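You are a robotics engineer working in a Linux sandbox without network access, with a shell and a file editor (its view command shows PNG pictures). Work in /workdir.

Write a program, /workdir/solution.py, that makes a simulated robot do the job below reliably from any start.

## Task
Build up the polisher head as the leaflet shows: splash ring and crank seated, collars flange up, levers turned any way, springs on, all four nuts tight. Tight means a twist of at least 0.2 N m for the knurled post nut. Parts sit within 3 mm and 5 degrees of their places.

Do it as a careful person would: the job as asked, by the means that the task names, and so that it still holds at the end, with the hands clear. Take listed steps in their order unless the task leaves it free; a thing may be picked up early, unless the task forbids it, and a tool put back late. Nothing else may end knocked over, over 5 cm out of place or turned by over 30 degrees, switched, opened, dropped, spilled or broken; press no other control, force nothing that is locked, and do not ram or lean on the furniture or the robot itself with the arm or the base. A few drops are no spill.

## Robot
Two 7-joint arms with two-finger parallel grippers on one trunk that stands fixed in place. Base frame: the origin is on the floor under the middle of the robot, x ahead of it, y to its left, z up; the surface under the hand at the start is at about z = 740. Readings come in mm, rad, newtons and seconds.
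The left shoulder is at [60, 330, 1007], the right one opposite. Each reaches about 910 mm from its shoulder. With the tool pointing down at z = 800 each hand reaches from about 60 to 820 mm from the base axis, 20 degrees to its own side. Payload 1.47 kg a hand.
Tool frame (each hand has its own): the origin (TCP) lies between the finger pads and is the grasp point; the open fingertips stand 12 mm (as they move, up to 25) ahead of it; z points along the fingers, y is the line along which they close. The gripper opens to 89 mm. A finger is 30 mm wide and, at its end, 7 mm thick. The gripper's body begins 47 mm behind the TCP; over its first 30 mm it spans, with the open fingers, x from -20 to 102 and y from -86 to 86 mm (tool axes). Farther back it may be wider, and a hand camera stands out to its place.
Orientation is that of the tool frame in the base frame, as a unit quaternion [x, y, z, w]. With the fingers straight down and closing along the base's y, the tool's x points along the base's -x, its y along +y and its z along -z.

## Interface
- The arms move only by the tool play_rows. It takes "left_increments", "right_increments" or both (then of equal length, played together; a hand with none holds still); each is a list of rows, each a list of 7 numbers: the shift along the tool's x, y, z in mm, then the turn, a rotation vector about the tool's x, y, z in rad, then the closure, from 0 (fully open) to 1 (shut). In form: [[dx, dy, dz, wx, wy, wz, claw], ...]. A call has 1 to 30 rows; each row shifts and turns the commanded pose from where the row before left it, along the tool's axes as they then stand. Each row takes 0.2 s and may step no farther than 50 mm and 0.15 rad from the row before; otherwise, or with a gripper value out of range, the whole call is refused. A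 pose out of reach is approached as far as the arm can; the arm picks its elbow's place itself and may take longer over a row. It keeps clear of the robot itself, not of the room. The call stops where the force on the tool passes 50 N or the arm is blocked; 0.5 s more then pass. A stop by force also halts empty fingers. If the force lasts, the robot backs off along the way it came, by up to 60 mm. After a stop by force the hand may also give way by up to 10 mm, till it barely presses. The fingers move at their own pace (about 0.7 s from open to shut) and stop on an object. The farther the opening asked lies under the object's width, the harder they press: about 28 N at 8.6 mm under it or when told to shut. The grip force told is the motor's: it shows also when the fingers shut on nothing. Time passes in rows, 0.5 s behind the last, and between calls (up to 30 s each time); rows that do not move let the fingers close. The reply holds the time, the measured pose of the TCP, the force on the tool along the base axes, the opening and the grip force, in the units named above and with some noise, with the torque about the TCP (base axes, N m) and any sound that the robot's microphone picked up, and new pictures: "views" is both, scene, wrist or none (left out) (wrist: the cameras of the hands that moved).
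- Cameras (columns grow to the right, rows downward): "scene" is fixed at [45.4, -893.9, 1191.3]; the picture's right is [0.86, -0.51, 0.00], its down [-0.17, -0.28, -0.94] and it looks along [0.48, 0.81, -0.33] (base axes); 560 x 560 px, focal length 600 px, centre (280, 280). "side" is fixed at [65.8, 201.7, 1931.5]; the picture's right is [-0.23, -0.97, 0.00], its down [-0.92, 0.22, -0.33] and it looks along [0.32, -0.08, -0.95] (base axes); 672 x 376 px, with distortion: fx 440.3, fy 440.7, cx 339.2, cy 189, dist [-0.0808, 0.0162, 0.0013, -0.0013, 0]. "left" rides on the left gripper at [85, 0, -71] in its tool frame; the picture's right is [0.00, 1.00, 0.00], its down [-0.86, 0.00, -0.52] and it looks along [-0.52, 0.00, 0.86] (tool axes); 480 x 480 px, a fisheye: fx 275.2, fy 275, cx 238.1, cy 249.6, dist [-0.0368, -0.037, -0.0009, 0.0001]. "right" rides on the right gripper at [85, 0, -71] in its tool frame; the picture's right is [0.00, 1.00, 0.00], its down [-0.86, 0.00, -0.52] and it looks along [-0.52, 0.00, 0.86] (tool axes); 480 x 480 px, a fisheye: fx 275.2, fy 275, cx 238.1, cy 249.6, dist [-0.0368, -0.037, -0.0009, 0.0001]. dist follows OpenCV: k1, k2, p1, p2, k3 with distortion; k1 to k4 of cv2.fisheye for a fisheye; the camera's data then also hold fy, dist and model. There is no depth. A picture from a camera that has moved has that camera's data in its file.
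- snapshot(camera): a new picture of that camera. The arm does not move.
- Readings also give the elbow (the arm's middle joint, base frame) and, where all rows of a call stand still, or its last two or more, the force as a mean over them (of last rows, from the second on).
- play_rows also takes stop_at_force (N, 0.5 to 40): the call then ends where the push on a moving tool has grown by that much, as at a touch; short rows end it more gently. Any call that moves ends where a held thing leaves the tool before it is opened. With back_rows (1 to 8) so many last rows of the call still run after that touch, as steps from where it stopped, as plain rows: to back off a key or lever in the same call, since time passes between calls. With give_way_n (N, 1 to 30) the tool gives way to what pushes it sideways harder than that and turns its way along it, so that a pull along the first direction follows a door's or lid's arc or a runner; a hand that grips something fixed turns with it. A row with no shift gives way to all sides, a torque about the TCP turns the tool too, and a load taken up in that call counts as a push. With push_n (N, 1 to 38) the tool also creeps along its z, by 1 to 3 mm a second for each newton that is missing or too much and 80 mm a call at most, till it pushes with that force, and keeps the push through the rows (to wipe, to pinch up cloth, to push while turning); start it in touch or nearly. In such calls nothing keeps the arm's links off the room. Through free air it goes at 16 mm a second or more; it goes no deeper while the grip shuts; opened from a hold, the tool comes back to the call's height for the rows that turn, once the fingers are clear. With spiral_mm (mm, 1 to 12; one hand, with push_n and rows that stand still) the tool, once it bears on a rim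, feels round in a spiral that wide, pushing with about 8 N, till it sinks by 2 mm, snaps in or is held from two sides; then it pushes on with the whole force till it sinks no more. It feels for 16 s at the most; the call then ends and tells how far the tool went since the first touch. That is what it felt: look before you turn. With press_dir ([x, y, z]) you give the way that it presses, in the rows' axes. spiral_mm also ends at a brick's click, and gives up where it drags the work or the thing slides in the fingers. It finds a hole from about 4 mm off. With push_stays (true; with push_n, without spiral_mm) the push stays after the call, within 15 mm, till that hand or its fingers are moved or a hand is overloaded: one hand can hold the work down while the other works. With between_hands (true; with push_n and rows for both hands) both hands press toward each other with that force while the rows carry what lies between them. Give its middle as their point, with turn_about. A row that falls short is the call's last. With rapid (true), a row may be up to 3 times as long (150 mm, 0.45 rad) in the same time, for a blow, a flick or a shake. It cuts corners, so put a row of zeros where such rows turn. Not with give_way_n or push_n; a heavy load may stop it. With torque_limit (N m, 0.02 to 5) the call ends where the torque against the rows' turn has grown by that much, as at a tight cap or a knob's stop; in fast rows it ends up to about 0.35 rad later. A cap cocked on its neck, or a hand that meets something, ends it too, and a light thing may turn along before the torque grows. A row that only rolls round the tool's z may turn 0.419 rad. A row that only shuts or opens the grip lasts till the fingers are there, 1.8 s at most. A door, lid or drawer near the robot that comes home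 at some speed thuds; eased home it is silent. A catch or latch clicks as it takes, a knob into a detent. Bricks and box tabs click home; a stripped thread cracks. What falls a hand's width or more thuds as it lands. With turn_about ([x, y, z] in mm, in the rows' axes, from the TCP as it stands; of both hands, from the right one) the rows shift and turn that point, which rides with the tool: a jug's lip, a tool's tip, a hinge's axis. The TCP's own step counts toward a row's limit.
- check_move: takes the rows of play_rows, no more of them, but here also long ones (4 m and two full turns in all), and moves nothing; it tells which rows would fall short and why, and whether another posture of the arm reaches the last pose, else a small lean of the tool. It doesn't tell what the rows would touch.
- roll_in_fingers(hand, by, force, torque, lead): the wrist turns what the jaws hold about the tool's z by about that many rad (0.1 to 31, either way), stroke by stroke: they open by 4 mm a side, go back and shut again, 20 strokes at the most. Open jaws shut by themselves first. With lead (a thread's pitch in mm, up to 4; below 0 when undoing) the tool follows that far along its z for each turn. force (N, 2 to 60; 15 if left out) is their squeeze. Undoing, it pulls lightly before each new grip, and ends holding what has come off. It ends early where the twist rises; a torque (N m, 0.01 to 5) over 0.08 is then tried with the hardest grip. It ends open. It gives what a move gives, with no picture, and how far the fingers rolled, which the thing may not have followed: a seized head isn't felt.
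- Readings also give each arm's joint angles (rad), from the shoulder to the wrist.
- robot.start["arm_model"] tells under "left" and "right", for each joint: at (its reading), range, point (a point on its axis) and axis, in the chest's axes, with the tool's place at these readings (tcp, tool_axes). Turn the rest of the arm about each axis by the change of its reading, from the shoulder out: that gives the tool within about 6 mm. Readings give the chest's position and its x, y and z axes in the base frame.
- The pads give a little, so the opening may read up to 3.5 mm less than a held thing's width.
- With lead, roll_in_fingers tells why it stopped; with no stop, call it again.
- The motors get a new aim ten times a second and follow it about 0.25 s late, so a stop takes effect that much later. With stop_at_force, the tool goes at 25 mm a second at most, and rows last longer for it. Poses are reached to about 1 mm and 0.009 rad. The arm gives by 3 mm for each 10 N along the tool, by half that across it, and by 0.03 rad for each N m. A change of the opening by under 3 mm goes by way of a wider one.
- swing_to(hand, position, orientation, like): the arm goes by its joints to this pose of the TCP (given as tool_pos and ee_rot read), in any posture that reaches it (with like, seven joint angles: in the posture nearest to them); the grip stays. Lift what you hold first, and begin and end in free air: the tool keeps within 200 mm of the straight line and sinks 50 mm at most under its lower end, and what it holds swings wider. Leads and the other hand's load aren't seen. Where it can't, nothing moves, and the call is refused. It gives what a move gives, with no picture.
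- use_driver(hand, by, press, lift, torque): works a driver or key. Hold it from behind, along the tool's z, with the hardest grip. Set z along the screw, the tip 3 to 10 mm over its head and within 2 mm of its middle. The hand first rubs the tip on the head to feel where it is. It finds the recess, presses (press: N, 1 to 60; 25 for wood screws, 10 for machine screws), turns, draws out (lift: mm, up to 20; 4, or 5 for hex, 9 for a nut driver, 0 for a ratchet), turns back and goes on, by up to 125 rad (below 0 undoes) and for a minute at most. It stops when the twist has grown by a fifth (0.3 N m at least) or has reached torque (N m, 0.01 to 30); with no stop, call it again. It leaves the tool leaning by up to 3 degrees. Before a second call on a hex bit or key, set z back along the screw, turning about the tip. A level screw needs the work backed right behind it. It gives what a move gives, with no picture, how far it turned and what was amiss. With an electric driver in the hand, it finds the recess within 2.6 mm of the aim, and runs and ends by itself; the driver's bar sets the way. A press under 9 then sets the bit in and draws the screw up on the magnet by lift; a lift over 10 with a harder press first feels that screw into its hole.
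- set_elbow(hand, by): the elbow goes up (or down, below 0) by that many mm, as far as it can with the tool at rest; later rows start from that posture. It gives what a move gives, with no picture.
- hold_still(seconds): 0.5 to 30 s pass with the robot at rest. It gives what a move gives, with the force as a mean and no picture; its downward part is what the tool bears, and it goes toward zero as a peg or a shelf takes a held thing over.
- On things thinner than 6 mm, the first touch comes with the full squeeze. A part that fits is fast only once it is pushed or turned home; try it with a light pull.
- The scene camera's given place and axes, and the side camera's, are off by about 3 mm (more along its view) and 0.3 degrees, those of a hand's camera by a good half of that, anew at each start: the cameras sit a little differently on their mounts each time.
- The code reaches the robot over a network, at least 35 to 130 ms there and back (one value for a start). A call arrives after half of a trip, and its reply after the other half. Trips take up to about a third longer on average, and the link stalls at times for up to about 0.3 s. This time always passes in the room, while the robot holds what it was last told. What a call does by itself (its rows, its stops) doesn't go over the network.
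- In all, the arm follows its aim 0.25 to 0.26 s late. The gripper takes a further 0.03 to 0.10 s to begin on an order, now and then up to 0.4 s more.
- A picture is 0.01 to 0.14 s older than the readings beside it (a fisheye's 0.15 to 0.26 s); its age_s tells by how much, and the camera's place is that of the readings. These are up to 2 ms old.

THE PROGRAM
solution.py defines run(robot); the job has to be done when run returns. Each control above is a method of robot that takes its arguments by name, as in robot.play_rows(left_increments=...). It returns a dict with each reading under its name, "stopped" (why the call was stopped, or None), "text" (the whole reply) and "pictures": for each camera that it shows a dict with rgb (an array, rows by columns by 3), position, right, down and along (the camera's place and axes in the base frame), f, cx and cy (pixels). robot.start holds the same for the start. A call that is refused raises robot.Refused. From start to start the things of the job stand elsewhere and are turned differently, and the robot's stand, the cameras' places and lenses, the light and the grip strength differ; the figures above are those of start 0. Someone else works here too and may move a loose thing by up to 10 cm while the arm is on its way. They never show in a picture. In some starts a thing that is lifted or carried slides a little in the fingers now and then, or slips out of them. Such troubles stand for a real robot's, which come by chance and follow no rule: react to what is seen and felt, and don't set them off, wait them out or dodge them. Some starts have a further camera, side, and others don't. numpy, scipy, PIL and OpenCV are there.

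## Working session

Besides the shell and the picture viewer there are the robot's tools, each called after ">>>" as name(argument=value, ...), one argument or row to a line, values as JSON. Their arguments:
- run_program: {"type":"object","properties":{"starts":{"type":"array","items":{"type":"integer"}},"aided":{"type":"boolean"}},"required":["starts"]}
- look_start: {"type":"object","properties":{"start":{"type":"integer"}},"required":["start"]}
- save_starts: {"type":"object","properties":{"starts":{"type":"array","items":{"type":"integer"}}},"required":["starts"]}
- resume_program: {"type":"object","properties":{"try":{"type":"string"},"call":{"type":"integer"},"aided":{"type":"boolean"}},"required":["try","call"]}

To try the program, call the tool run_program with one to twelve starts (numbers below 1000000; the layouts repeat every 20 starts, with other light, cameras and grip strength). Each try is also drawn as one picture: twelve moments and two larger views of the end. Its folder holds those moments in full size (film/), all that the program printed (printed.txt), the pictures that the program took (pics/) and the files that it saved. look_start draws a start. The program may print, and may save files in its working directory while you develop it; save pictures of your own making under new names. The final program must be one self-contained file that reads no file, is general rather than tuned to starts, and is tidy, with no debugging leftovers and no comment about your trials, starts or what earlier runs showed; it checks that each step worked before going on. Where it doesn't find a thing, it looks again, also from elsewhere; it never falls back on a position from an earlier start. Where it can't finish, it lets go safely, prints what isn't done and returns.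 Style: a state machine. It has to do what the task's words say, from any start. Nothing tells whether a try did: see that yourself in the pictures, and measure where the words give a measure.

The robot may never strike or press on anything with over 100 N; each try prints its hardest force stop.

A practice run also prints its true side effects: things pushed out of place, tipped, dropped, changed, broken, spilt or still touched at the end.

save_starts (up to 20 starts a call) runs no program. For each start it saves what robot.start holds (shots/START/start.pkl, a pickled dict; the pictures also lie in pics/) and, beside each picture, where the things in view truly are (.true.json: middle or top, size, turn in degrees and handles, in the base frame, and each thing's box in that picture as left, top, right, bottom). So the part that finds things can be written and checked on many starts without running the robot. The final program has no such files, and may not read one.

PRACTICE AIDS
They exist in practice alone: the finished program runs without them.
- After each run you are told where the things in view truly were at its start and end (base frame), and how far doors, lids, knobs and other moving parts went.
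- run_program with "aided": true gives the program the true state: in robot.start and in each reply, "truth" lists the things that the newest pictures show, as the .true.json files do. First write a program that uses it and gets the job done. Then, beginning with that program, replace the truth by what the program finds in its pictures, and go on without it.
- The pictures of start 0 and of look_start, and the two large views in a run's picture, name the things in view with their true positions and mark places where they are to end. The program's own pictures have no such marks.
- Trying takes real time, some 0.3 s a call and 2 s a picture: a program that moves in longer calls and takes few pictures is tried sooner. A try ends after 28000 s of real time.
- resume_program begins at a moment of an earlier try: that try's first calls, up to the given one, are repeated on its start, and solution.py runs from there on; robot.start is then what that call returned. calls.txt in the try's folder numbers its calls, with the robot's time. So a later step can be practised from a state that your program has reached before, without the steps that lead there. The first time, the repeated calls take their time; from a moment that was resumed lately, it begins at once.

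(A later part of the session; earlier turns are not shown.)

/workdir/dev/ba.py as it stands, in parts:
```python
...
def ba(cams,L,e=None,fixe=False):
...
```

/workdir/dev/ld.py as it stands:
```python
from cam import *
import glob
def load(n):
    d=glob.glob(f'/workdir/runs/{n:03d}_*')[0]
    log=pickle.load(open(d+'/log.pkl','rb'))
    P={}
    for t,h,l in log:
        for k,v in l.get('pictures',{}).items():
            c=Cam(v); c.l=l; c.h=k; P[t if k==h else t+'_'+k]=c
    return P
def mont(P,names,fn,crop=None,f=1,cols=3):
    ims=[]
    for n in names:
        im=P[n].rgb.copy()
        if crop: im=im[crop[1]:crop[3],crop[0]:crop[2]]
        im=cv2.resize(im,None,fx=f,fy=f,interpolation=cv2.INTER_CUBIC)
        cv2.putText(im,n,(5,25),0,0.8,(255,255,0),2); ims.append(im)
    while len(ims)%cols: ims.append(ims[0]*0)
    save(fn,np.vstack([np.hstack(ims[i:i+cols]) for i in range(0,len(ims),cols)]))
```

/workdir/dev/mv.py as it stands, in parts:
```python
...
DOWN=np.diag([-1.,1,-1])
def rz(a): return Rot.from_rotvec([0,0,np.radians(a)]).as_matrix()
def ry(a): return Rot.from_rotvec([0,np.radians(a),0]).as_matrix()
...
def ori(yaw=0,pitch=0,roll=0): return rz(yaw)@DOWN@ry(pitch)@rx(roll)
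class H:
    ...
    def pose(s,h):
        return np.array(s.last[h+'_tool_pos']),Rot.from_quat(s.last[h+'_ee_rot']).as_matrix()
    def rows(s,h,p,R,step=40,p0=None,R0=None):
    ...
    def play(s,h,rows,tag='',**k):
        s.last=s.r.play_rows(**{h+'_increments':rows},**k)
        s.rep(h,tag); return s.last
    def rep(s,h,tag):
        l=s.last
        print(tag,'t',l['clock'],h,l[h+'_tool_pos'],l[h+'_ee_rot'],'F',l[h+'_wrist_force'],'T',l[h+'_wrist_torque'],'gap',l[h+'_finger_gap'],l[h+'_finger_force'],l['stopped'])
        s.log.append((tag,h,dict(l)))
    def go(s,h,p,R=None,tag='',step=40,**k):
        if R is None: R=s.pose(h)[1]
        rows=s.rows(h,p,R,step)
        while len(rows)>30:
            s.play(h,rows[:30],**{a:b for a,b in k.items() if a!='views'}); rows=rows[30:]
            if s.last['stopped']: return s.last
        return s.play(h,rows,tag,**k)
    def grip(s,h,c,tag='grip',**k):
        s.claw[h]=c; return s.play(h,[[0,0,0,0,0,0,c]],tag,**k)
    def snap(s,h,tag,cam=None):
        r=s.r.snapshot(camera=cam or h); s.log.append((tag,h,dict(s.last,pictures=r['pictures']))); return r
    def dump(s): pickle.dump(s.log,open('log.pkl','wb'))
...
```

View /workdir/view/a.png

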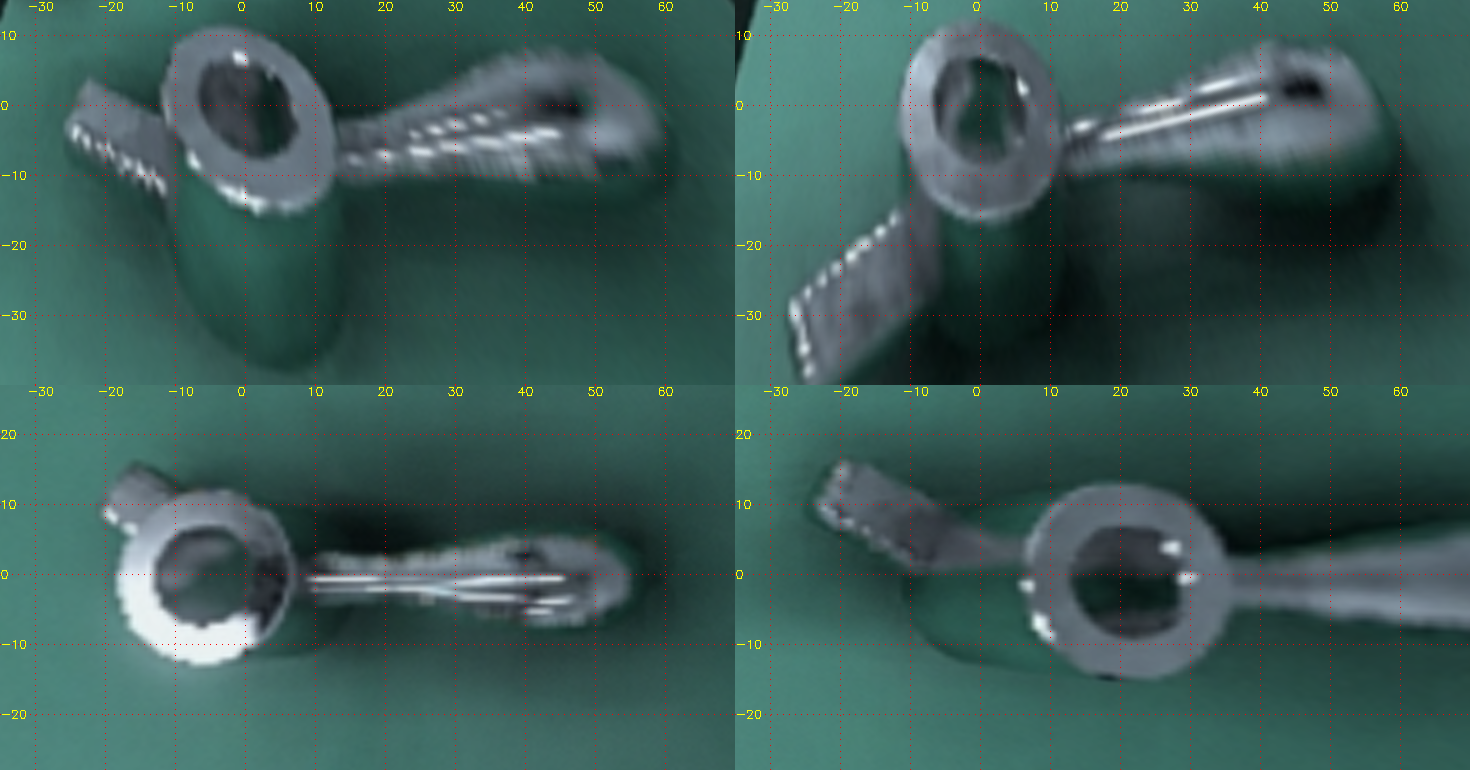

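View /workdir/view/b.png

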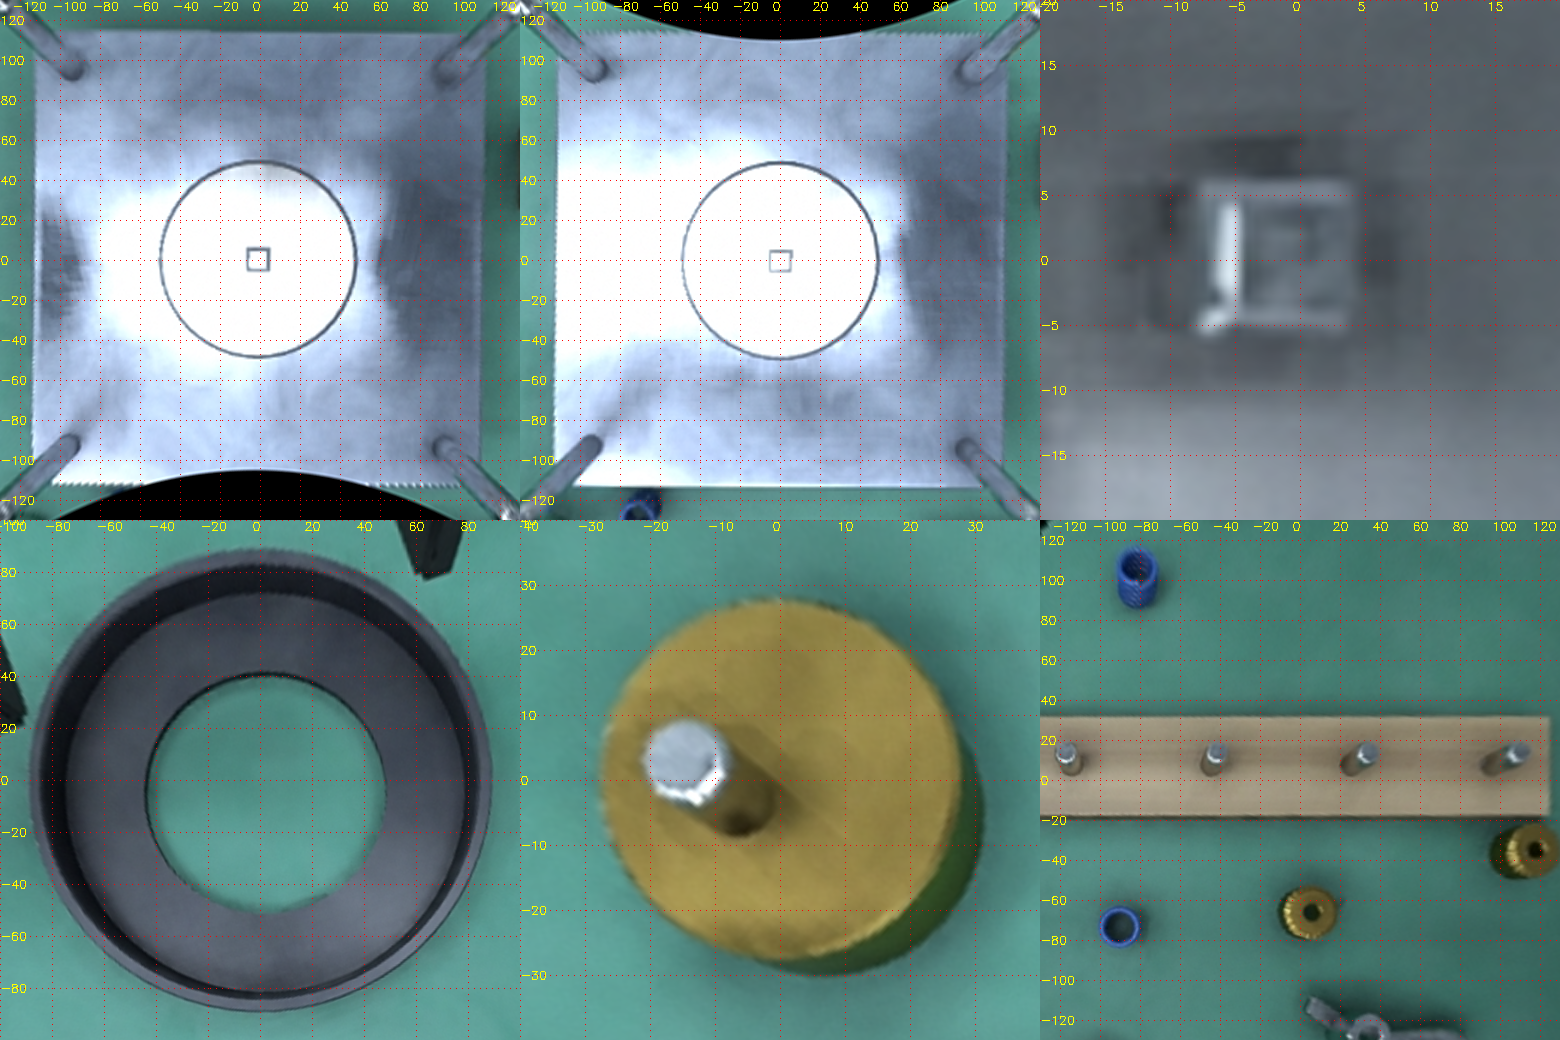

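```bash
cd /workdir
cat > solution.py <<'E'
import sys; sys.path.insert(0,'/workdir/dev')
from mv import *
PC=np.array([471.9,70.0])
def gap(g): return 1-g/89.
def run(robot):
    h=H(robot); t0=time.time()
    def exact(a,p,R,tag=''):
        h.play(a,h.rows(a,p,R)[:28]+[[0,0,0,0,0,0,h.claw[a]]]*2,tag)
        for i in range(3):
            q,Rq=h.pose(a)
            if np.linalg.norm(q-p)<0.5: break
            h.play(a,[list(Rq.T@(p-q))+[0,0,0,h.claw[a]],[0,0,0,0,0,0,h.claw[a]]],' corr')
    def down(a,d,tag,f=4,step=3):
        n=int(np.ceil(d/step));h.play(a,[[0,0,d/n,0,0,0,h.claw[a]]]*n,tag,stop_at_force=f)
    def still(a,tag,**k): h.play(a,[[0,0,0,0,0,0,h.claw[a]]]*3,tag,**k)
    def pick(a,p,R,g,name):
        p=np.array(p,float)
        h.claw[a]=gap(g)
        h.go(a,[p[0],p[1],930],R); exact(a,p-R[:,2]*35,R); down(a,35,name+' down',step=5)
        h.grip(a,1,name+' grip'); still(a,name+' held')
        h.go(a,[p[0],p[1],930],R); still(a,name+' lifted',views='wrist')
    def put(a,p,R,name,above,g):
        p=np.array(p,float)
        h.go(a,[p[0],p[1],930],R); exact(a,p+[0,0,above],R); still(a,name+' above',views='wrist')
        for i in range(int(np.ceil((above+3)/12))):
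            down(a,12,name+' insert',f=8,step=2)
            if h.last['stopped']: break
        still(a,name+' seated',views='wrist')
        if g:
            h.grip(a,gap(g),name+' open'); h.go(a,[p[0],p[1],930],R); still(a,name+' after',views='wrist')
    try:
        L='left';Rr='right'
        pick(L,[458.7-88,383.5,769.5],ori(90),30,'ring')
        put(L,[PC[0]-88,PC[1],815.5],ori(90),'ring',15,25)
        pick(L,[526.2,575.4,767.5],ori(30.5),80,'crank')
        put(L,[PC[0],PC[1],819.5],ori(0),'crank',18,75)
        pick(L,[296.6,294.7,783],ori(20),55,'collar')
        put(L,[PC[0]-94.4,PC[1]-93.5,829],ori(20),'collar',88,50)
        h.go(L,[400,400,1000],ori(90))
        F=rz(-95)@ry(13)
        pick(Rr,np.array([393.2,-260.2,760.5])+F[:,2]*9.5,F@DOWN,45,'lever')
        put(Rr,[PC[0]-94.4,PC[1]-93.5,843.5],ori(-135),'lever',58,45)
        pick(Rr,[446.4,-139.4,767.5],ori(-90),42,'spring')
        put(Rr,[PC[0]-94.4,PC[1]-93.5,861.5],ori(-135),'spring',40,40)
        pick(Rr,[367,-127,767.5],ori(-90),48,'nut')
        put(Rr,[PC[0]-94.4,PC[1]-93.5,887],ori(-135),'nut',14,0)
        for i in range(3):
            r=robot.roll_in_fingers(hand=Rr,by=31,force=15,torque=0.3,lead=1.25); h.last=r; h.rep(Rr,'roll'); print([l for l in r['text'].split('\n') if not l.startswith(('left_','right_','chest'))])
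            h.snap(Rr,'roll%d'%i)
        h.claw[Rr]=gap(50); h.go(Rr,[380,-24,950]); still(Rr,'end',views='wrist')
    finally:
        h.dump(); print('real',time.time()-t0)
E
```

```text
(no output)
```

>>> run_program(
  starts=[0],
)

```text
start 0: the program ran to its end; ended at 197 s after 144 calls; force stops 0; side effects: none; picture: runs/007_start0/film.png
truly, at the start (base frame, mm): splash ring middle [459.0, 384.0, 748.0], turned 77.0 degrees; orbit crank middle [526.0, 575.0, 753.0], turned 32.0 degrees; post collar middle [287.0, 389.0, 755.0], turned -12.0 degrees; loose clamp lever middle [699.0, -215.0, 751.0], turned 150.0 degrees; pressure spring middle [324.0, 149.0, 749.0], turned 165.0 degrees; post collar middle [305.0, 206.0, 755.0], turned -178.0 degrees; loose clamp lever middle [304.0, -58.0, 751.0], turned -82.0 degrees; pressure spring middle [287.0, 58.0, 749.0], turned -119.0 degrees; post collar middle [299.0, 453.0, 755.0], turned 6.0 degrees; loose clamp lever middle [394.0, -275.0, 751.0], turned -95.0 degrees; pressure spring middle [623.0, -148.0, 749.0], turned 5.0 degrees; post collar middle [297.0, 295.0, 755.0], turned -155.0 degrees; loose clamp lever middle [584.0, -432.0, 751.0], turned -35.0 degrees; pressure spring middle [446.0, -139.0, 749.0], turned 173.0 degrees; knurled post nut middle [366.0, -127.0, 748.0], turned 147.0 degrees; knurled post nut middle [484.0, -344.0, 748.0], turned -100.0 degrees
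truly, at the end (base frame, mm): splash ring middle [471.0, 69.0, 794.0], turned 77.0 degrees; orbit crank middle [472.0, 70.0, 805.0], turned 2.0 degrees; post collar middle [287.0, 389.0, 755.0], turned -12.0 degrees; loose clamp lever middle [699.0, -215.0, 751.0], turned 150.0 degrees; pressure spring middle [324.0, 149.0, 749.0], turned 165.0 degrees; post collar middle [305.0, 206.0, 755.0], turned -178.0 degrees; loose clamp lever middle [304.0, -58.0, 751.0], turned -82.0 degrees; pressure spring middle [287.0, 58.0, 749.0], turned -119.0 degrees; post collar middle [299.0, 453.0, 755.0], turned 6.0 degrees; loose clamp lever middle [371.0, -39.0, 828.0], turned -128.0 degrees; pressure spring middle [623.0, -148.0, 749.0], turned 5.0 degrees; post collar middle [378.0, -24.0, 801.0], turned -162.0 degrees; loose clamp lever middle [584.0, -432.0, 751.0], turned -35.0 degrees; pressure spring middle [378.0, -25.0, 844.0], turned 128.0 degrees; knurled post nut middle [366.0, -127.0, 748.0], turned 147.0 degrees; knurled post nut middle [484.0, -344.0, 748.0], turned -100.0 degrees
[365.0, -125.7, 929.5] [0.707, 0.707, 0.001, 0.002] F [-0.5, -0.7, -0.4] T [0.01, -0.01, 0.0] gap 0.0 22.7 None
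 t 179.6 right [379.1, -25.6, 930.5] [0.924, 0.383, 0.0, 0.001] F [-0.8, 0.1, -0.6] T [-0.01, 0.03, -0.01] gap 0.0 22.0 None
 t 180.7 right [376.9, -23.4, 901.0] [0.924, 0.383, 0.0, -0.002] F [0.5, 0.3, 0.5] T [0.01, -0.02, 0.0] gap 0.0 22.4 None
 corr t 181.7 right [378.4, -22.9, 901.2] [0.924, 0.383, 0.0, -0.002] F [-0.8, -0.3, 0.2] T [-0.01, 0.0, -0.04] gap 0.0 21.9 None
 corr t 182.6 right [376.8, -23.3, 901.1] [0.924, 0.383, 0.0, -0.002] F [-0.5, 0.4, -0.3] T [0.03, 0.01, -0.01] gap 0.0 22.4 None
 corr t 183.6 right [378.1, -23.9, 901.3] [0.924, 0.382, 0.0, -0.002] F [-0.2, 0.0, -0.5] T [0.0, 0.0, 0.0] gap 0.0 22.6 None
nut above t 184.7 right [378.0, -23.8, 901.3] [0.924, 0.383, 0.0, -0.002] F [0.3, 0.8, 0.6] T [0.01, 0.02, 0.02] gap 0.0 22.1 None
nut insert t 186.5 right [377.6, -23.0, 891.3] [0.924, 0.383, 0.0, -0.001] F [-2.3, -2.2, 5.7] T [-0.04, 0.02, -0.02] gap 0.0 21.9 None
nut insert t 187.7 right [377.6, -23.0, 891.4] [0.924, 0.383, 0.0, -0.002] F [0.4, -0.3, 1.0] T [-0.03, 0.03, 0.03] gap 0.0 22.5 stopped in row 3 (right hand): the force on the tool changed by as much as was asked; the commanded pose now lies on the row's line, as far along as the tool got
nut seated t 188.9 right [377.6, -23.0, 891.4] [0.924, 0.383, 0.0, -0.002] F [-0.7, -0.1, 0.1] T [0.02, 0.03, -0.01] gap 0.0 22.3 None
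roll t 190.9 right [377.6, -23.0, 891.4] [0.924, 0.383, 0.0, -0.002] F [0.2, 0.6, 0.1] T [0.01, -0.04, -0.02] gap 0.0 21.8 the jaws are shut, and hold nothing
['clock: 190.9', 'fingers rolled: 0.0', 'strokes: 0', 'stopped: the jaws are shut, and hold nothing']
roll t 193.0 right [377.6, -23.0, 891.4] [0.924, 0.383, 0.0, -0.002] F [-0.6, 0.4, 0.3] T [-0.01, 0.01, 0.01] gap 0.0 22.7 the jaws are shut, and hold nothing
['clock: 193.0', 'fingers rolled: 0.0', 'strokes: 0', 'stopped: the jaws are shut, and hold nothing']
roll t 195.1 right [377.6, -23.0, 891.4] [0.924, 0.383, 0.0, -0.002] F [1.2, 0.6, 1.2] T [-0.01, 0.0, 0.02] gap 0.0 21.7 the jaws are shut, and hold nothing
['clock: 195.1', 'fingers rolled: 0.0', 'strokes: 0', 'stopped: the jaws are shut, and hold nothing']
 t 196.1 right [379.2, -25.2, 950.5] [0.924, 0.382, 0.002, -0.002] F [-0.3, 0.0, -0.1] T [0.02, 0.01, 0.01] gap 50.4 0.1 None
end t 197.2 right [379.5, -24.2, 950.4] [0.924, 0.382, 0.001, -0.001] F [0.1, -0.2, -0.3] T [-0.02, -0.03, 0.03] gap 50.4 0.2 None
real 361.01079964637756
```

```bash
cd /workdir; cat > dev/pl.py <<'E'
import sys,pickle,glob
d=glob.glob('/workdir/runs/%03d_*'%int(sys.argv[1]))[0]
for t,h,l in pickle.load(open(d+'/log.pkl','rb')):
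    if t.strip() in('','corr') or any(t.endswith(x) for x in sys.argv[2:]): continue
    print(t,l[h+'_tool_pos'],'F',l[h+'_wrist_force'],'T',l[h+'_wrist_torque'],'g',l[h+'_finger_gap'],l[h+'_finger_force'],(l['stopped'] or '')[:20])
E
python3 dev/pl.py 7 down grip above open after| head -48; cd dev; python3 -c "
from ld import *
P=load(7)
mont(P,['ring lifted','crank above','collar above','collar seated','lever above','lever seated','spring above','spring after','nut lifted'],'../view/a.png',(90,130,390,430),1.5)
"
```

```text
ring held [370.7, 383.9, 769.8] F [-1.1, -0.1, 0.6] T [0.0, -0.02, -0.06] g 8.0 27.9 
ring lifted [371.5, 382.5, 928.6] F [0.1, 0.7, -1.8] T [0.0, 0.12, 0.02] g 8.0 28.3 
ring insert [384.3, 70.3, 819.6] F [1.7, 0.6, -0.4] T [0.02, -0.09, 0.05] g 8.0 28.2 
ring insert [384.8, 70.4, 815.7] F [2.8, -1.2, 0.5] T [0.01, 0.02, 0.0] g 8.0 28.2 stopped in row 5 (le
ring seated [384.9, 70.0, 815.8] F [3.5, 0.1, 0.1] T [0.01, -0.06, -0.02] g 8.0 28.2 
crank held [526.5, 575.5, 766.7] F [-0.4, -0.2, -0.1] T [0.02, 0.0, -0.02] g 55.8 27.7 
crank lifted [528.7, 573.3, 930.9] F [0.2, 0.2, -2.7] T [-0.01, -0.03, -0.01] g 55.8 27.9 
crank insert [473.1, 69.3, 826.6] F [-1.6, -0.7, 1.0] T [-0.03, 0.13, 0.0] g 55.8 27.8 
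crank insert [472.7, 70.1, 818.6] F [-0.9, -0.5, -2.1] T [0.02, -0.01, 0.01] g 55.8 27.8 stopped in row 6 (le
crank seated [472.7, 69.9, 818.6] F [-0.4, -0.1, -2.4] T [-0.03, -0.01, 0.01] g 55.8 27.9 
collar held [295.0, 294.7, 783.9] F [-0.1, 0.4, -0.1] T [0.0, 0.0, 0.04] g 32.2 28.3 
collar lifted [297.9, 295.5, 931.2] F [1.1, 0.4, -2.3] T [0.0, 0.0, 0.03] g 32.2 27.9 
collar insert [378.0, -23.6, 905.1] F [-0.4, 0.7, -0.8] T [0.02, 0.01, 0.03] g 32.2 27.8 
collar insert [378.1, -23.2, 893.8] F [-0.8, -1.1, 0.0] T [0.0, 0.0, 0.01] g 31.6 28.2 
collar insert [378.2, -23.7, 881.7] F [0.0, -1.0, -0.1] T [-0.01, 0.04, -0.02] g 31.6 27.3 
collar insert [377.6, -23.6, 877.5] F [-1.3, -2.3, -1.7] T [-0.06, 0.05, 0.02] g 31.2 28.4 stopped in row 5 (le
collar seated [377.6, -23.6, 877.5] F [-1.9, -2.5, -1.8] T [-0.07, 0.02, 0.0] g 31.2 28.1 
lever held [393.4, -262.9, 769.7] F [-0.4, -0.8, 0.2] T [0.01, -0.02, -0.01] g 23.3 28.0 
lever lifted [392.3, -261.6, 932.2] F [0.5, -0.7, -1.1] T [0.04, 0.06, 0.02] g 23.3 27.9 
lever insert [376.3, -24.1, 890.5] F [0.3, 0.7, -0.6] T [0.03, 0.01, -0.02] g 23.3 27.7 
lever insert [376.7, -23.6, 877.7] F [0.6, -0.1, -1.5] T [-0.01, -0.02, -0.01] g 23.3 28.1 
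lever insert [377.2, -24.4, 866.6] F [-1.3, -0.3, -0.3] T [0.0, 0.0, -0.01] g 23.3 27.9 
lever insert [376.9, -24.6, 854.8] F [-0.1, -0.3, -1.3] T [0.02, -0.04, -0.01] g 23.3 28.1 
lever insert [377.3, -24.5, 844.0] F [-3.0, -2.8, 5.0] T [0.04, 0.04, -0.01] g 23.3 27.7 
lever insert [377.2, -24.4, 843.8] F [0.1, -0.9, 0.1] T [0.0, -0.02, 0.03] g 23.3 27.6 stopped in row 3 (ri
lever seated [377.3, -24.4, 843.8] F [0.7, 0.2, -0.9] T [0.01, 0.06, 0.02] g 23.3 27.6 
spring held [447.4, -139.7, 767.6] F [0.0, -0.6, -0.7] T [-0.02, -0.02, 0.05] g 20.9 28.2 
spring lifted [447.8, -139.0, 931.0] F [-1.1, 0.6, -0.1] T [0.01, 0.01, -0.02] g 20.9 28.1 
spring insert [378.2, -22.8, 889.7] F [0.2, -0.2, -0.4] T [0.01, 0.01, -0.02] g 20.9 27.5 
spring insert [378.3, -24.1, 877.5] F [0.2, 0.3, -0.4] T [0.01, 0.0, -0.02] g 20.9 27.9 
spring insert [378.1, -23.8, 865.5] F [-0.8, -0.1, -0.1] T [-0.02, -0.01, -0.03] g 20.9 28.1 
spring insert [378.0, -24.0, 862.5] F [-0.5, -0.4, 1.0] T [-0.01, 0.0, -0.05] g 20.9 28.2 stopped in row 5 (ri
spring seated [378.0, -24.0, 862.5] F [-0.2, 0.3, -0.2] T [0.0, 0.01, 0.01] g 20.9 28.1 
nut held [367.3, -127.8, 794.1] F [0.0, -0.6, -0.4] T [0.12, -0.02, -0.02] g 0.0 22.1 
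nut lifted [365.0, -125.7, 929.5] F [-0.5, -0.7, -0.4] T [0.01, -0.01, 0.0] g 0.0 22.7 
nut insert [377.6, -23.0, 891.3] F [-2.3, -2.2, 5.7] T [-0.04, 0.02, -0.02] g 0.0 21.9 
nut insert [377.6, -23.0, 891.4] F [0.4, -0.3, 1.0] T [-0.03, 0.03, 0.03] g 0.0 22.5 stopped in row 3 (ri
nut seated [377.6, -23.0, 891.4] F [-0.7, -0.1, 0.1] T [0.02, 0.03, -0.01] g 0.0 22.3 
roll [377.6, -23.0, 891.4] F [0.2, 0.6, 0.1] T [0.01, -0.04, -0.02] g 0.0 21.8 the jaws are shut, a
roll0 [377.6, -23.0, 891.4] F [0.2, 0.6, 0.1] T [0.01, -0.04, -0.02] g 0.0 21.8 the jaws are shut, a
roll [377.6, -23.0, 891.4] F [-0.6, 0.4, 0.3] T [-0.01, 0.01, 0.01] g 0.0 22.7 the jaws are shut, a
roll1 [377.6, -23.0, 891.4] F [-0.6, 0.4, 0.3] T [-0.01, 0.01, 0.01] g 0.0 22.7 the jaws are shut, a
roll [377.6, -23.0, 891.4] F [1.2, 0.6, 1.2] T [-0.01, 0.0, 0.02] g 0.0 21.7 the jaws are shut, a
roll2 [377.6, -23.0, 891.4] F [1.2, 0.6, 1.2] T [-0.01, 0.0, 0.02] g 0.0 21.7 the jaws are shut, a
end [379.5, -24.2, 950.4] F [0.1, -0.2, -0.3] T [-0.02, -0.03, 0.03] g 50.4 0.2 
```

View /workdir/view/a.png

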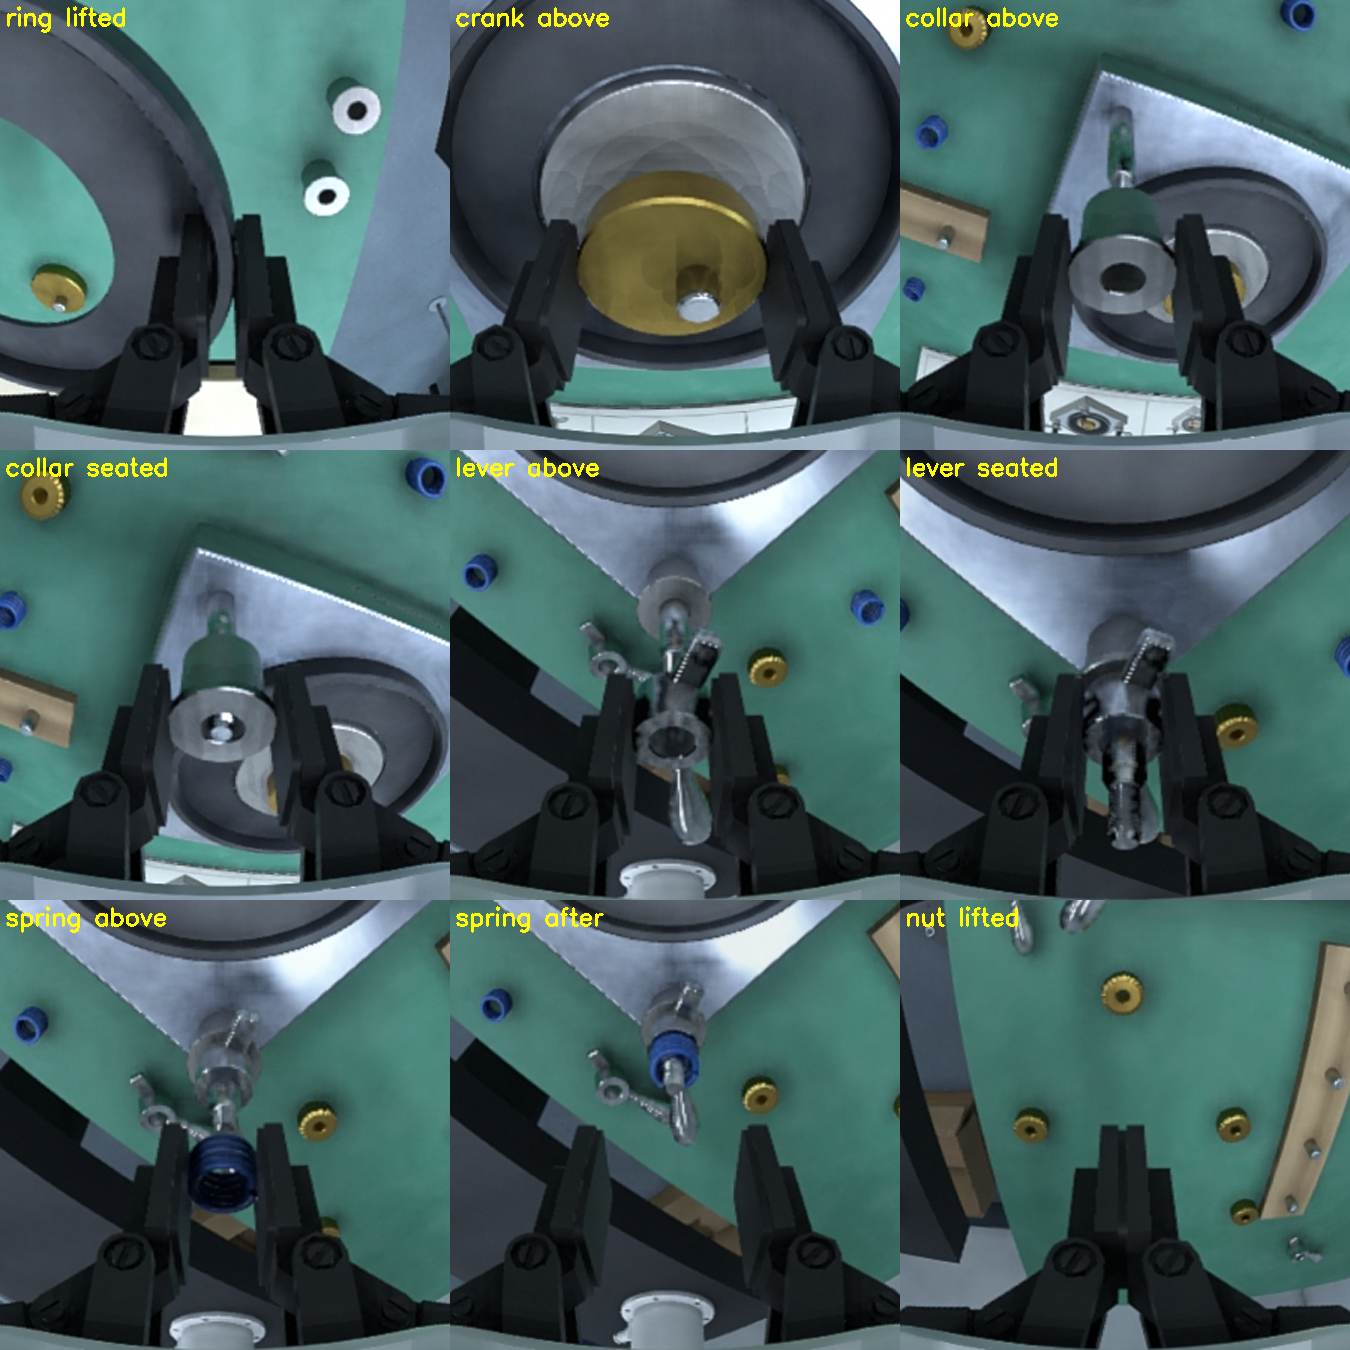

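```bash
cd /workdir; python3 - <<'E'
import pickle
log=pickle.load(open('runs/007_start0/log.pkl','rb'))
print([(i+1,t,l['clock']) for i,(t,h,l) in enumerate(log) if t=='spring after'])
s=open('solution.py').read()
a=s.index("        pick(L,[458.7-88"); b=s.index("        pick(Rr,[367,-127")
s=s[:a]+s[b:]
s=s.replace("pick(Rr,[367,-127,767.5],ori(-90)","pick(Rr,[367,-127,767.5],ori(-200)")
s=s.replace("for i in range(3):\n            r=robot.roll","for i in range(2):\n            r=robot.roll")
open('solution.py','w').write(s)
E
sed -n 118,124p runs/007_start0/calls.txt
```

```text
[(117, 'spring after', 165.2)]
118 167.0 s play_rows
119 168.8 s play_rows
120 169.7 s play_rows
121 170.7 s play_rows
122 171.6 s play_rows
123 172.9 s play_rows
124 174.1 s play_rows
```

>>> resume_program(
  try="007_start0",
  call=117,
)

```text
start 0: the program ran to its end; ended at 212 s after 24 calls; force stops 0; side effects: none; picture: runs/008_start0/film.png
truly, at the start (base frame, mm): splash ring middle [459.0, 384.0, 748.0], turned 77.0 degrees; orbit crank middle [526.0, 575.0, 753.0], turned 32.0 degrees; post collar middle [287.0, 389.0, 755.0], turned -12.0 degrees; loose clamp lever middle [699.0, -215.0, 751.0], turned 150.0 degrees; pressure spring middle [324.0, 149.0, 749.0], turned 165.0 degrees; post collar middle [305.0, 206.0, 755.0], turned -178.0 degrees; loose clamp lever middle [304.0, -58.0, 751.0], turned -82.0 degrees; pressure spring middle [287.0, 58.0, 749.0], turned -119.0 degrees; post collar middle [299.0, 453.0, 755.0], turned 6.0 degrees; loose clamp lever middle [394.0, -275.0, 751.0], turned -95.0 degrees; pressure spring middle [623.0, -148.0, 749.0], turned 5.0 degrees; post collar middle [297.0, 295.0, 755.0], turned -155.0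 degrees; loose clamp lever middle [584.0, -432.0, 751.0], turned -35.0 degrees; pressure spring middle [446.0, -139.0, 749.0], turned 173.0 degrees; knurled post nut middle [366.0, -127.0, 748.0], turned 147.0 degrees; knurled post nut middle [484.0, -344.0, 748.0], turned -100.0 degrees
truly, at the end (base frame, mm): splash ring middle [473.0, 70.0, 794.0], turned 76.0 degrees; orbit crank middle [472.0, 70.0, 805.0], turned -2.0 degrees; post collar middle [287.0, 389.0, 755.0], turned -12.0 degrees; loose clamp lever middle [699.0, -215.0, 751.0], turned 150.0 degrees; pressure spring middle [324.0, 149.0, 749.0], turned 165.0 degrees; post collar middle [305.0, 206.0, 755.0], turned -178.0 degrees; loose clamp lever middle [304.0, -58.0, 751.0], turned -82.0 degrees; pressure spring middle [276.0, 64.0, 749.0], turned -101.0 degrees; post collar middle [299.0, 453.0, 755.0], turned 6.0 degrees; loose clamp lever middle [371.0, -39.0, 828.0], turned -128.0 degrees; pressure spring middle [623.0, -148.0, 749.0], turned 5.0 degrees; post collar middle [378.0, -24.0, 801.0], turned -160.0 degrees; loose clamp lever middle [584.0, -432.0, 751.0], turned -35.0 degrees; pressure spring middle [378.0, -25.0, 844.0], turned 129.0 degrees; knurled post nut middle [313.0, 76.0, 748.0], turned -70.0 degrees; knurled post nut middle [484.0, -344.0, 748.0], turned -100.0 degrees
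.2, -128.1, 768.4] [0.985, -0.174, 0.001, 0.001] F [0.1, 0.3, 0.4] T [0.03, -0.01, 0.0] gap 26.4 28.2 None
nut held t 174.9 right [367.2, -128.1, 768.4] [0.985, -0.174, 0.001, 0.001] F [-0.2, 0.5, -0.1] T [0.05, -0.02, 0.01] gap 26.4 28.3 None
 t 176.4 right [366.7, -126.4, 929.0] [0.985, -0.174, 0.0, 0.002] F [-0.5, 0.7, -0.4] T [0.01, 0.0, -0.02] gap 26.4 28.2 None
nut lifted t 177.6 right [366.2, -126.2, 929.6] [0.985, -0.174, 0.001, 0.001] F [-0.1, 0.6, -0.6] T [0.0, -0.04, 0.02] gap 26.4 27.9 None
 t 180.0 right [378.9, -24.2, 929.6] [0.924, 0.383, -0.001, -0.003] F [0.3, 0.4, -0.8] T [0.0, 0.0, 0.01] gap 26.4 27.8 None
 t 181.2 right [377.4, -23.7, 902.0] [0.924, 0.383, -0.001, 0.001] F [-0.4, -0.8, -0.3] T [-0.01, -0.01, 0.01] gap 26.4 27.8 None
 corr t 182.1 right [377.4, -23.8, 900.4] [0.924, 0.383, -0.002, 0.002] F [-0.5, 0.7, -0.3] T [0.02, -0.01, 0.03] gap 26.4 28.3 None
 corr t 183.1 right [377.8, -22.8, 901.3] [0.924, 0.383, -0.001, 0.001] F [0.1, 0.7, -1.6] T [0.06, 0.02, 0.0] gap 26.4 27.8 None
 corr t 184.0 right [377.2, -23.9, 901.1] [0.924, 0.383, -0.001, 0.001] F [0.2, 1.0, -1.8] T [0.01, -0.01, -0.03] gap 26.4 28.3 None
nut above t 185.2 right [377.2, -23.8, 901.1] [0.924, 0.383, -0.001, 0.001] F [1.0, 0.2, -0.8] T [0.0, -0.01, 0.01] gap 26.4 27.5 None
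nut insert t 187.0 right [377.1, -23.0, 895.1] [0.924, 0.383, -0.001, 0.001] F [0.0, 1.0, 0.3] T [0.01, -0.01, 0.01] gap 26.4 28.3 stopped in row 6 (right hand): the force on the tool changed by as much as was asked; the commanded pose now lies on the row's line, as far along as the tool got
nut seated t 188.2 right [377.1, -23.0, 895.1] [0.924, 0.383, -0.001, 0.001] F [-0.3, -0.3, 0.2] T [-0.03, 0.01, 0.02] gap 26.4 27.2 None
roll t 207.5 right [376.4, -24.1, 892.5] [0.792, 0.61, -0.002, 0.002] F [0.0, -0.7, -0.6] T [-0.01, 0.01, -0.02] gap 0.1 22.4 the grip shut on nothing
['clock: 207.5', 'fingers rolled: 2.618', 'strokes: 2', 'stopped: the grip shut on nothing']
roll t 209.6 right [376.5, -24.1, 892.5] [0.792, 0.61, -0.002, 0.002] F [-0.5, 0.5, 0.6] T [0.0, 0.0, -0.04] gap 0.1 22.4 the jaws are shut, and hold nothing
['clock: 209.6', 'fingers rolled: 0.0', 'strokes: 0', 'stopped: the jaws are shut, and hold nothing']
 t 210.6 right [378.8, -23.3, 948.9] [0.792, 0.61, 0.0, 0.002] F [0.1, -0.4, -0.1] T [0.03, 0.02, 0.02] gap 50.0 0.2 None
end t 211.7 right [378.7, -23.0, 948.7] [0.792, 0.61, 0.0, 0.002] F [-0.4, -0.8, -0.3] T [0.0, -0.02, 0.01] gap 50.0 0.1 None
real 80.15123844146729
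```

```bash
cd /workdir; python3 - <<'E'
s=open('solution.py').read()
s=s.replace("        for i in range(2):\n            r=robot.roll","""        def say(r): print([l for l in r['text'].split('\\n') if not l.startswith(('left_','right_','chest'))])
        say(h.play(Rr,[[0,0,0,0,0,0,1]]*2,'spiral',push_n=8,spiral_mm=3,views='wrist'))
        still(Rr,'st',views='wrist')
        say(h.play(Rr,[[0,0,0,0,0,0.4,1]]*8,'turn',push_n=4,torque_limit=0.15))
        still(Rr,'st2',views='wrist')
        for i in range(2):
            r=robot.roll""")
s=s.replace("put(Rr,[PC[0]-94.4,PC[1]-93.5,887],ori(-135)","put(Rr,[PC[0]-94.4,PC[1]-93.5,887],ori(-60)")
open('solution.py','w').write(s)
E
```

```text
(no output)
```

>>> resume_program(
  try="007_start0",
  call=117,
)

```text
start 0: the program ran to its end; ended at 322 s after 27 calls; force stops 0; side effects: none; picture: runs/009_start0/film.png
truly, at the start (base frame, mm): splash ring middle [459.0, 384.0, 748.0], turned 77.0 degrees; orbit crank middle [526.0, 575.0, 753.0], turned 32.0 degrees; post collar middle [287.0, 389.0, 755.0], turned -12.0 degrees; loose clamp lever middle [699.0, -215.0, 751.0], turned 150.0 degrees; pressure spring middle [324.0, 149.0, 749.0], turned 165.0 degrees; post collar middle [305.0, 206.0, 755.0], turned -178.0 degrees; loose clamp lever middle [304.0, -58.0, 751.0], turned -82.0 degrees; pressure spring middle [287.0, 58.0, 749.0], turned -119.0 degrees; post collar middle [299.0, 453.0, 755.0], turned 6.0 degrees; loose clamp lever middle [394.0, -275.0, 751.0], turned -95.0 degrees; pressure spring middle [623.0, -148.0, 749.0], turned 5.0 degrees; post collar middle [297.0, 295.0, 755.0], turned -155.0 degrees; loose clamp lever middle [584.0, -432.0, 751.0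], turned -35.0 degrees; pressure spring middle [446.0, -139.0, 749.0], turned 173.0 degrees; knurled post nut middle [366.0, -127.0, 748.0], turned 147.0 degrees; knurled post nut middle [484.0, -344.0, 748.0], turned -100.0 degrees
truly, at the end (base frame, mm): splash ring middle [472.0, 69.0, 794.0], turned 76.0 degrees; orbit crank middle [472.0, 70.0, 805.0], turned -2.0 degrees; post collar middle [287.0, 389.0, 755.0], turned -12.0 degrees; loose clamp lever middle [699.0, -215.0, 751.0], turned 150.0 degrees; pressure spring middle [324.0, 149.0, 749.0], turned 165.0 degrees; post collar middle [305.0, 206.0, 755.0], turned -178.0 degrees; loose clamp lever middle [304.0, -58.0, 751.0], turned -82.0 degrees; pressure spring middle [287.0, 58.0, 749.0], turned -119.0 degrees; post collar middle [299.0, 453.0, 755.0], turned 6.0 degrees; loose clamp lever middle [371.0, -39.0, 828.0], turned -127.0 degrees; pressure spring middle [623.0, -148.0, 749.0], turned 5.0 degrees; post collar middle [378.0, -24.0, 801.0], turned -160.0 degrees; loose clamp lever middle [584.0, -432.0, 751.0], turned -35.0 degrees; pressure spring middle [378.0, -24.0, 844.0], turned 128.0 degrees; knurled post nut middle [378.0, -24.0, 861.0], turned 61.0 degrees; knurled post nut middle [484.0, -344.0, 748.0], turned -100.0 degrees
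.2 27.4 None
 corr t 183.8 right [377.3, -23.3, 901.1] [0.501, 0.866, 0.001, 0.0] F [-0.9, -0.3, -0.2] T [0.01, 0.0, 0.04] gap 26.2 27.6 None
nut above t 184.9 right [377.3, -23.4, 901.1] [0.501, 0.866, 0.001, 0.0] F [0.1, -0.4, -1.0] T [0.0, 0.03, -0.04] gap 26.2 28.8 None
nut insert t 186.7 right [377.5, -23.1, 889.1] [0.501, 0.866, 0.0, -0.001] F [0.4, 1.0, -0.7] T [0.05, 0.01, 0.02] gap 26.2 28.1 None
nut insert t 187.9 right [377.5, -22.7, 888.2] [0.501, 0.866, 0.002, -0.001] F [-0.5, 0.1, 0.8] T [-0.04, 0.06, 0.0] gap 26.2 27.1 stopped in row 4 (right hand): the force on the tool changed by as much as was asked; the commanded pose now lies on the row's line, as far along as the tool got
nut seated t 189.1 right [377.5, -22.7, 888.3] [0.501, 0.866, 0.002, -0.001] F [0.7, 3.2, -0.2] T [0.03, 0.09, 0.0] gap 26.2 28.0 None
spiral t 197.0 right [377.4, -23.0, 887.7] [0.499, 0.867, 0.008, -0.001] F [0.1, 0.9, 1.0] T [0.02, -0.03, -0.02] gap 26.2 27.4 stopped in row 2 (right hand): it sank and bears again, or is held from two sides; the commanded pose is now the measured one
['clock: 197.0', "right joints allow a turn about the tool's z of: [4.363, -1.571]", 'the right tool went since the first touch: [-0.1, -0.3, -0.5]', 'stopped in row 2 (right hand): it sank and bears again, or is held from two sides; the commanded pose is now the measured one']
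st t 198.1 right [377.4, -23.0, 887.7] [0.499, 0.867, 0.007, -0.001] F [0.3, -0.6, -0.7] T [0.03, 0.0, -0.04] gap 26.2 28.0 None
turn t 200.5 right [378.5, -25.4, 887.0] [0.851, -0.525, 0.003, -0.002] F [0.3, -5.2, 5.6] T [-0.06, -0.13, 0.01] gap 26.2 28.0 None
['clock: 200.5', "right joints allow a turn about the tool's z of: [1.047, -4.887]"]
st2 t 201.7 right [378.5, -25.4, 886.9] [0.851, -0.525, 0.002, -0.003] F [0.1, -4.3, 4.5] T [-0.13, -0.05, 0.07] gap 26.2 27.6 None
roll t 260.6 right [377.4, -23.7, 883.1] [-0.616, 0.788, -0.004, 0.004] F [-0.3, 0.1, 0.0] T [0.01, 0.01, -0.01] gap 40.3 0.1 None
['clock: 260.6', 'fingers rolled: 16.406', 'strokes: 6']
roll t 319.9 right [377.7, -24.4, 880.4] [-0.614, 0.789, -0.002, 0.0] F [0.1, 0.0, 0.1] T [-0.01, 0.01, 0.01] gap 40.3 0.1 None
['clock: 319.9', 'fingers rolled: 15.708', 'strokes: 6']
 t 320.9 right [382.3, -24.8, 951.3] [-0.613, 0.79, -0.002, 0.0] F [-0.1, -0.5, -0.3] T [0.01, 0.03, 0.03] gap 49.5 0.1 None
end t 322.1 right [382.3, -24.3, 951.7] [-0.614, 0.789, -0.002, 0.0] F [0.8, -0.5, -0.5] T [-0.03, 0.04, 0.05] gap 49.5 0.0 None
real 316.23079323768616
```

```bash
cd /workdir; grep -A30 "nut above" runs/009_start0/printed.txt | cut -c1-420
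```

```text
nut above t 184.9 right [377.3, -23.4, 901.1] [0.501, 0.866, 0.001, 0.0] F [0.1, -0.4, -1.0] T [0.0, 0.03, -0.04] gap 26.2 28.8 None
nut insert t 186.7 right [377.5, -23.1, 889.1] [0.501, 0.866, 0.0, -0.001] F [0.4, 1.0, -0.7] T [0.05, 0.01, 0.02] gap 26.2 28.1 None
nut insert t 187.9 right [377.5, -22.7, 888.2] [0.501, 0.866, 0.002, -0.001] F [-0.5, 0.1, 0.8] T [-0.04, 0.06, 0.0] gap 26.2 27.1 stopped in row 4 (right hand): the force on the tool changed by as much as was asked; the commanded pose now lies on the row's line, as far along as the tool got
nut seated t 189.1 right [377.5, -22.7, 888.3] [0.501, 0.866, 0.002, -0.001] F [0.7, 3.2, -0.2] T [0.03, 0.09, 0.0] gap 26.2 28.0 None
spiral t 197.0 right [377.4, -23.0, 887.7] [0.499, 0.867, 0.008, -0.001] F [0.1, 0.9, 1.0] T [0.02, -0.03, -0.02] gap 26.2 27.4 stopped in row 2 (right hand): it sank and bears again, or is held from two sides; the commanded pose is now the measured one
['clock: 197.0', "right joints allow a turn about the tool's z of: [4.363, -1.571]", 'the right tool went since the first touch: [-0.1, -0.3, -0.5]', 'stopped in row 2 (right hand): it sank and bears again, or is held from two sides; the commanded pose is now the measured one']
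st t 198.1 right [377.4, -23.0, 887.7] [0.499, 0.867, 0.007, -0.001] F [0.3, -0.6, -0.7] T [0.03, 0.0, -0.04] gap 26.2 28.0 None
turn t 200.5 right [378.5, -25.4, 887.0] [0.851, -0.525, 0.003, -0.002] F [0.3, -5.2, 5.6] T [-0.06, -0.13, 0.01] gap 26.2 28.0 None
['clock: 200.5', "right joints allow a turn about the tool's z of: [1.047, -4.887]"]
st2 t 201.7 right [378.5, -25.4, 886.9] [0.851, -0.525, 0.002, -0.003] F [0.1, -4.3, 4.5] T [-0.13, -0.05, 0.07] gap 26.2 27.6 None
roll t 260.6 right [377.4, -23.7, 883.1] [-0.616, 0.788, -0.004, 0.004] F [-0.3, 0.1, 0.0] T [0.01, 0.01, -0.01] gap 40.3 0.1 None
['clock: 260.6', 'fingers rolled: 16.406', 'strokes: 6']
roll t 319.9 right [377.7, -24.4, 880.4] [-0.614, 0.789, -0.002, 0.0] F [0.1, 0.0, 0.1] T [-0.01, 0.01, 0.01] gap 40.3 0.1 None
['clock: 319.9', 'fingers rolled: 15.708', 'strokes: 6']
 t 320.9 right [382.3, -24.8, 951.3] [-0.613, 0.79, -0.002, 0.0] F [-0.1, -0.5, -0.3] T [0.01, 0.03, 0.03] gap 49.5 0.1 None
end t 322.1 right [382.3, -24.3, 951.7] [-0.614, 0.789, -0.002, 0.0] F [0.8, -0.5, -0.5] T [-0.03, 0.04, 0.05] gap 49.5 0.0 None
real 316.23079323768616
```

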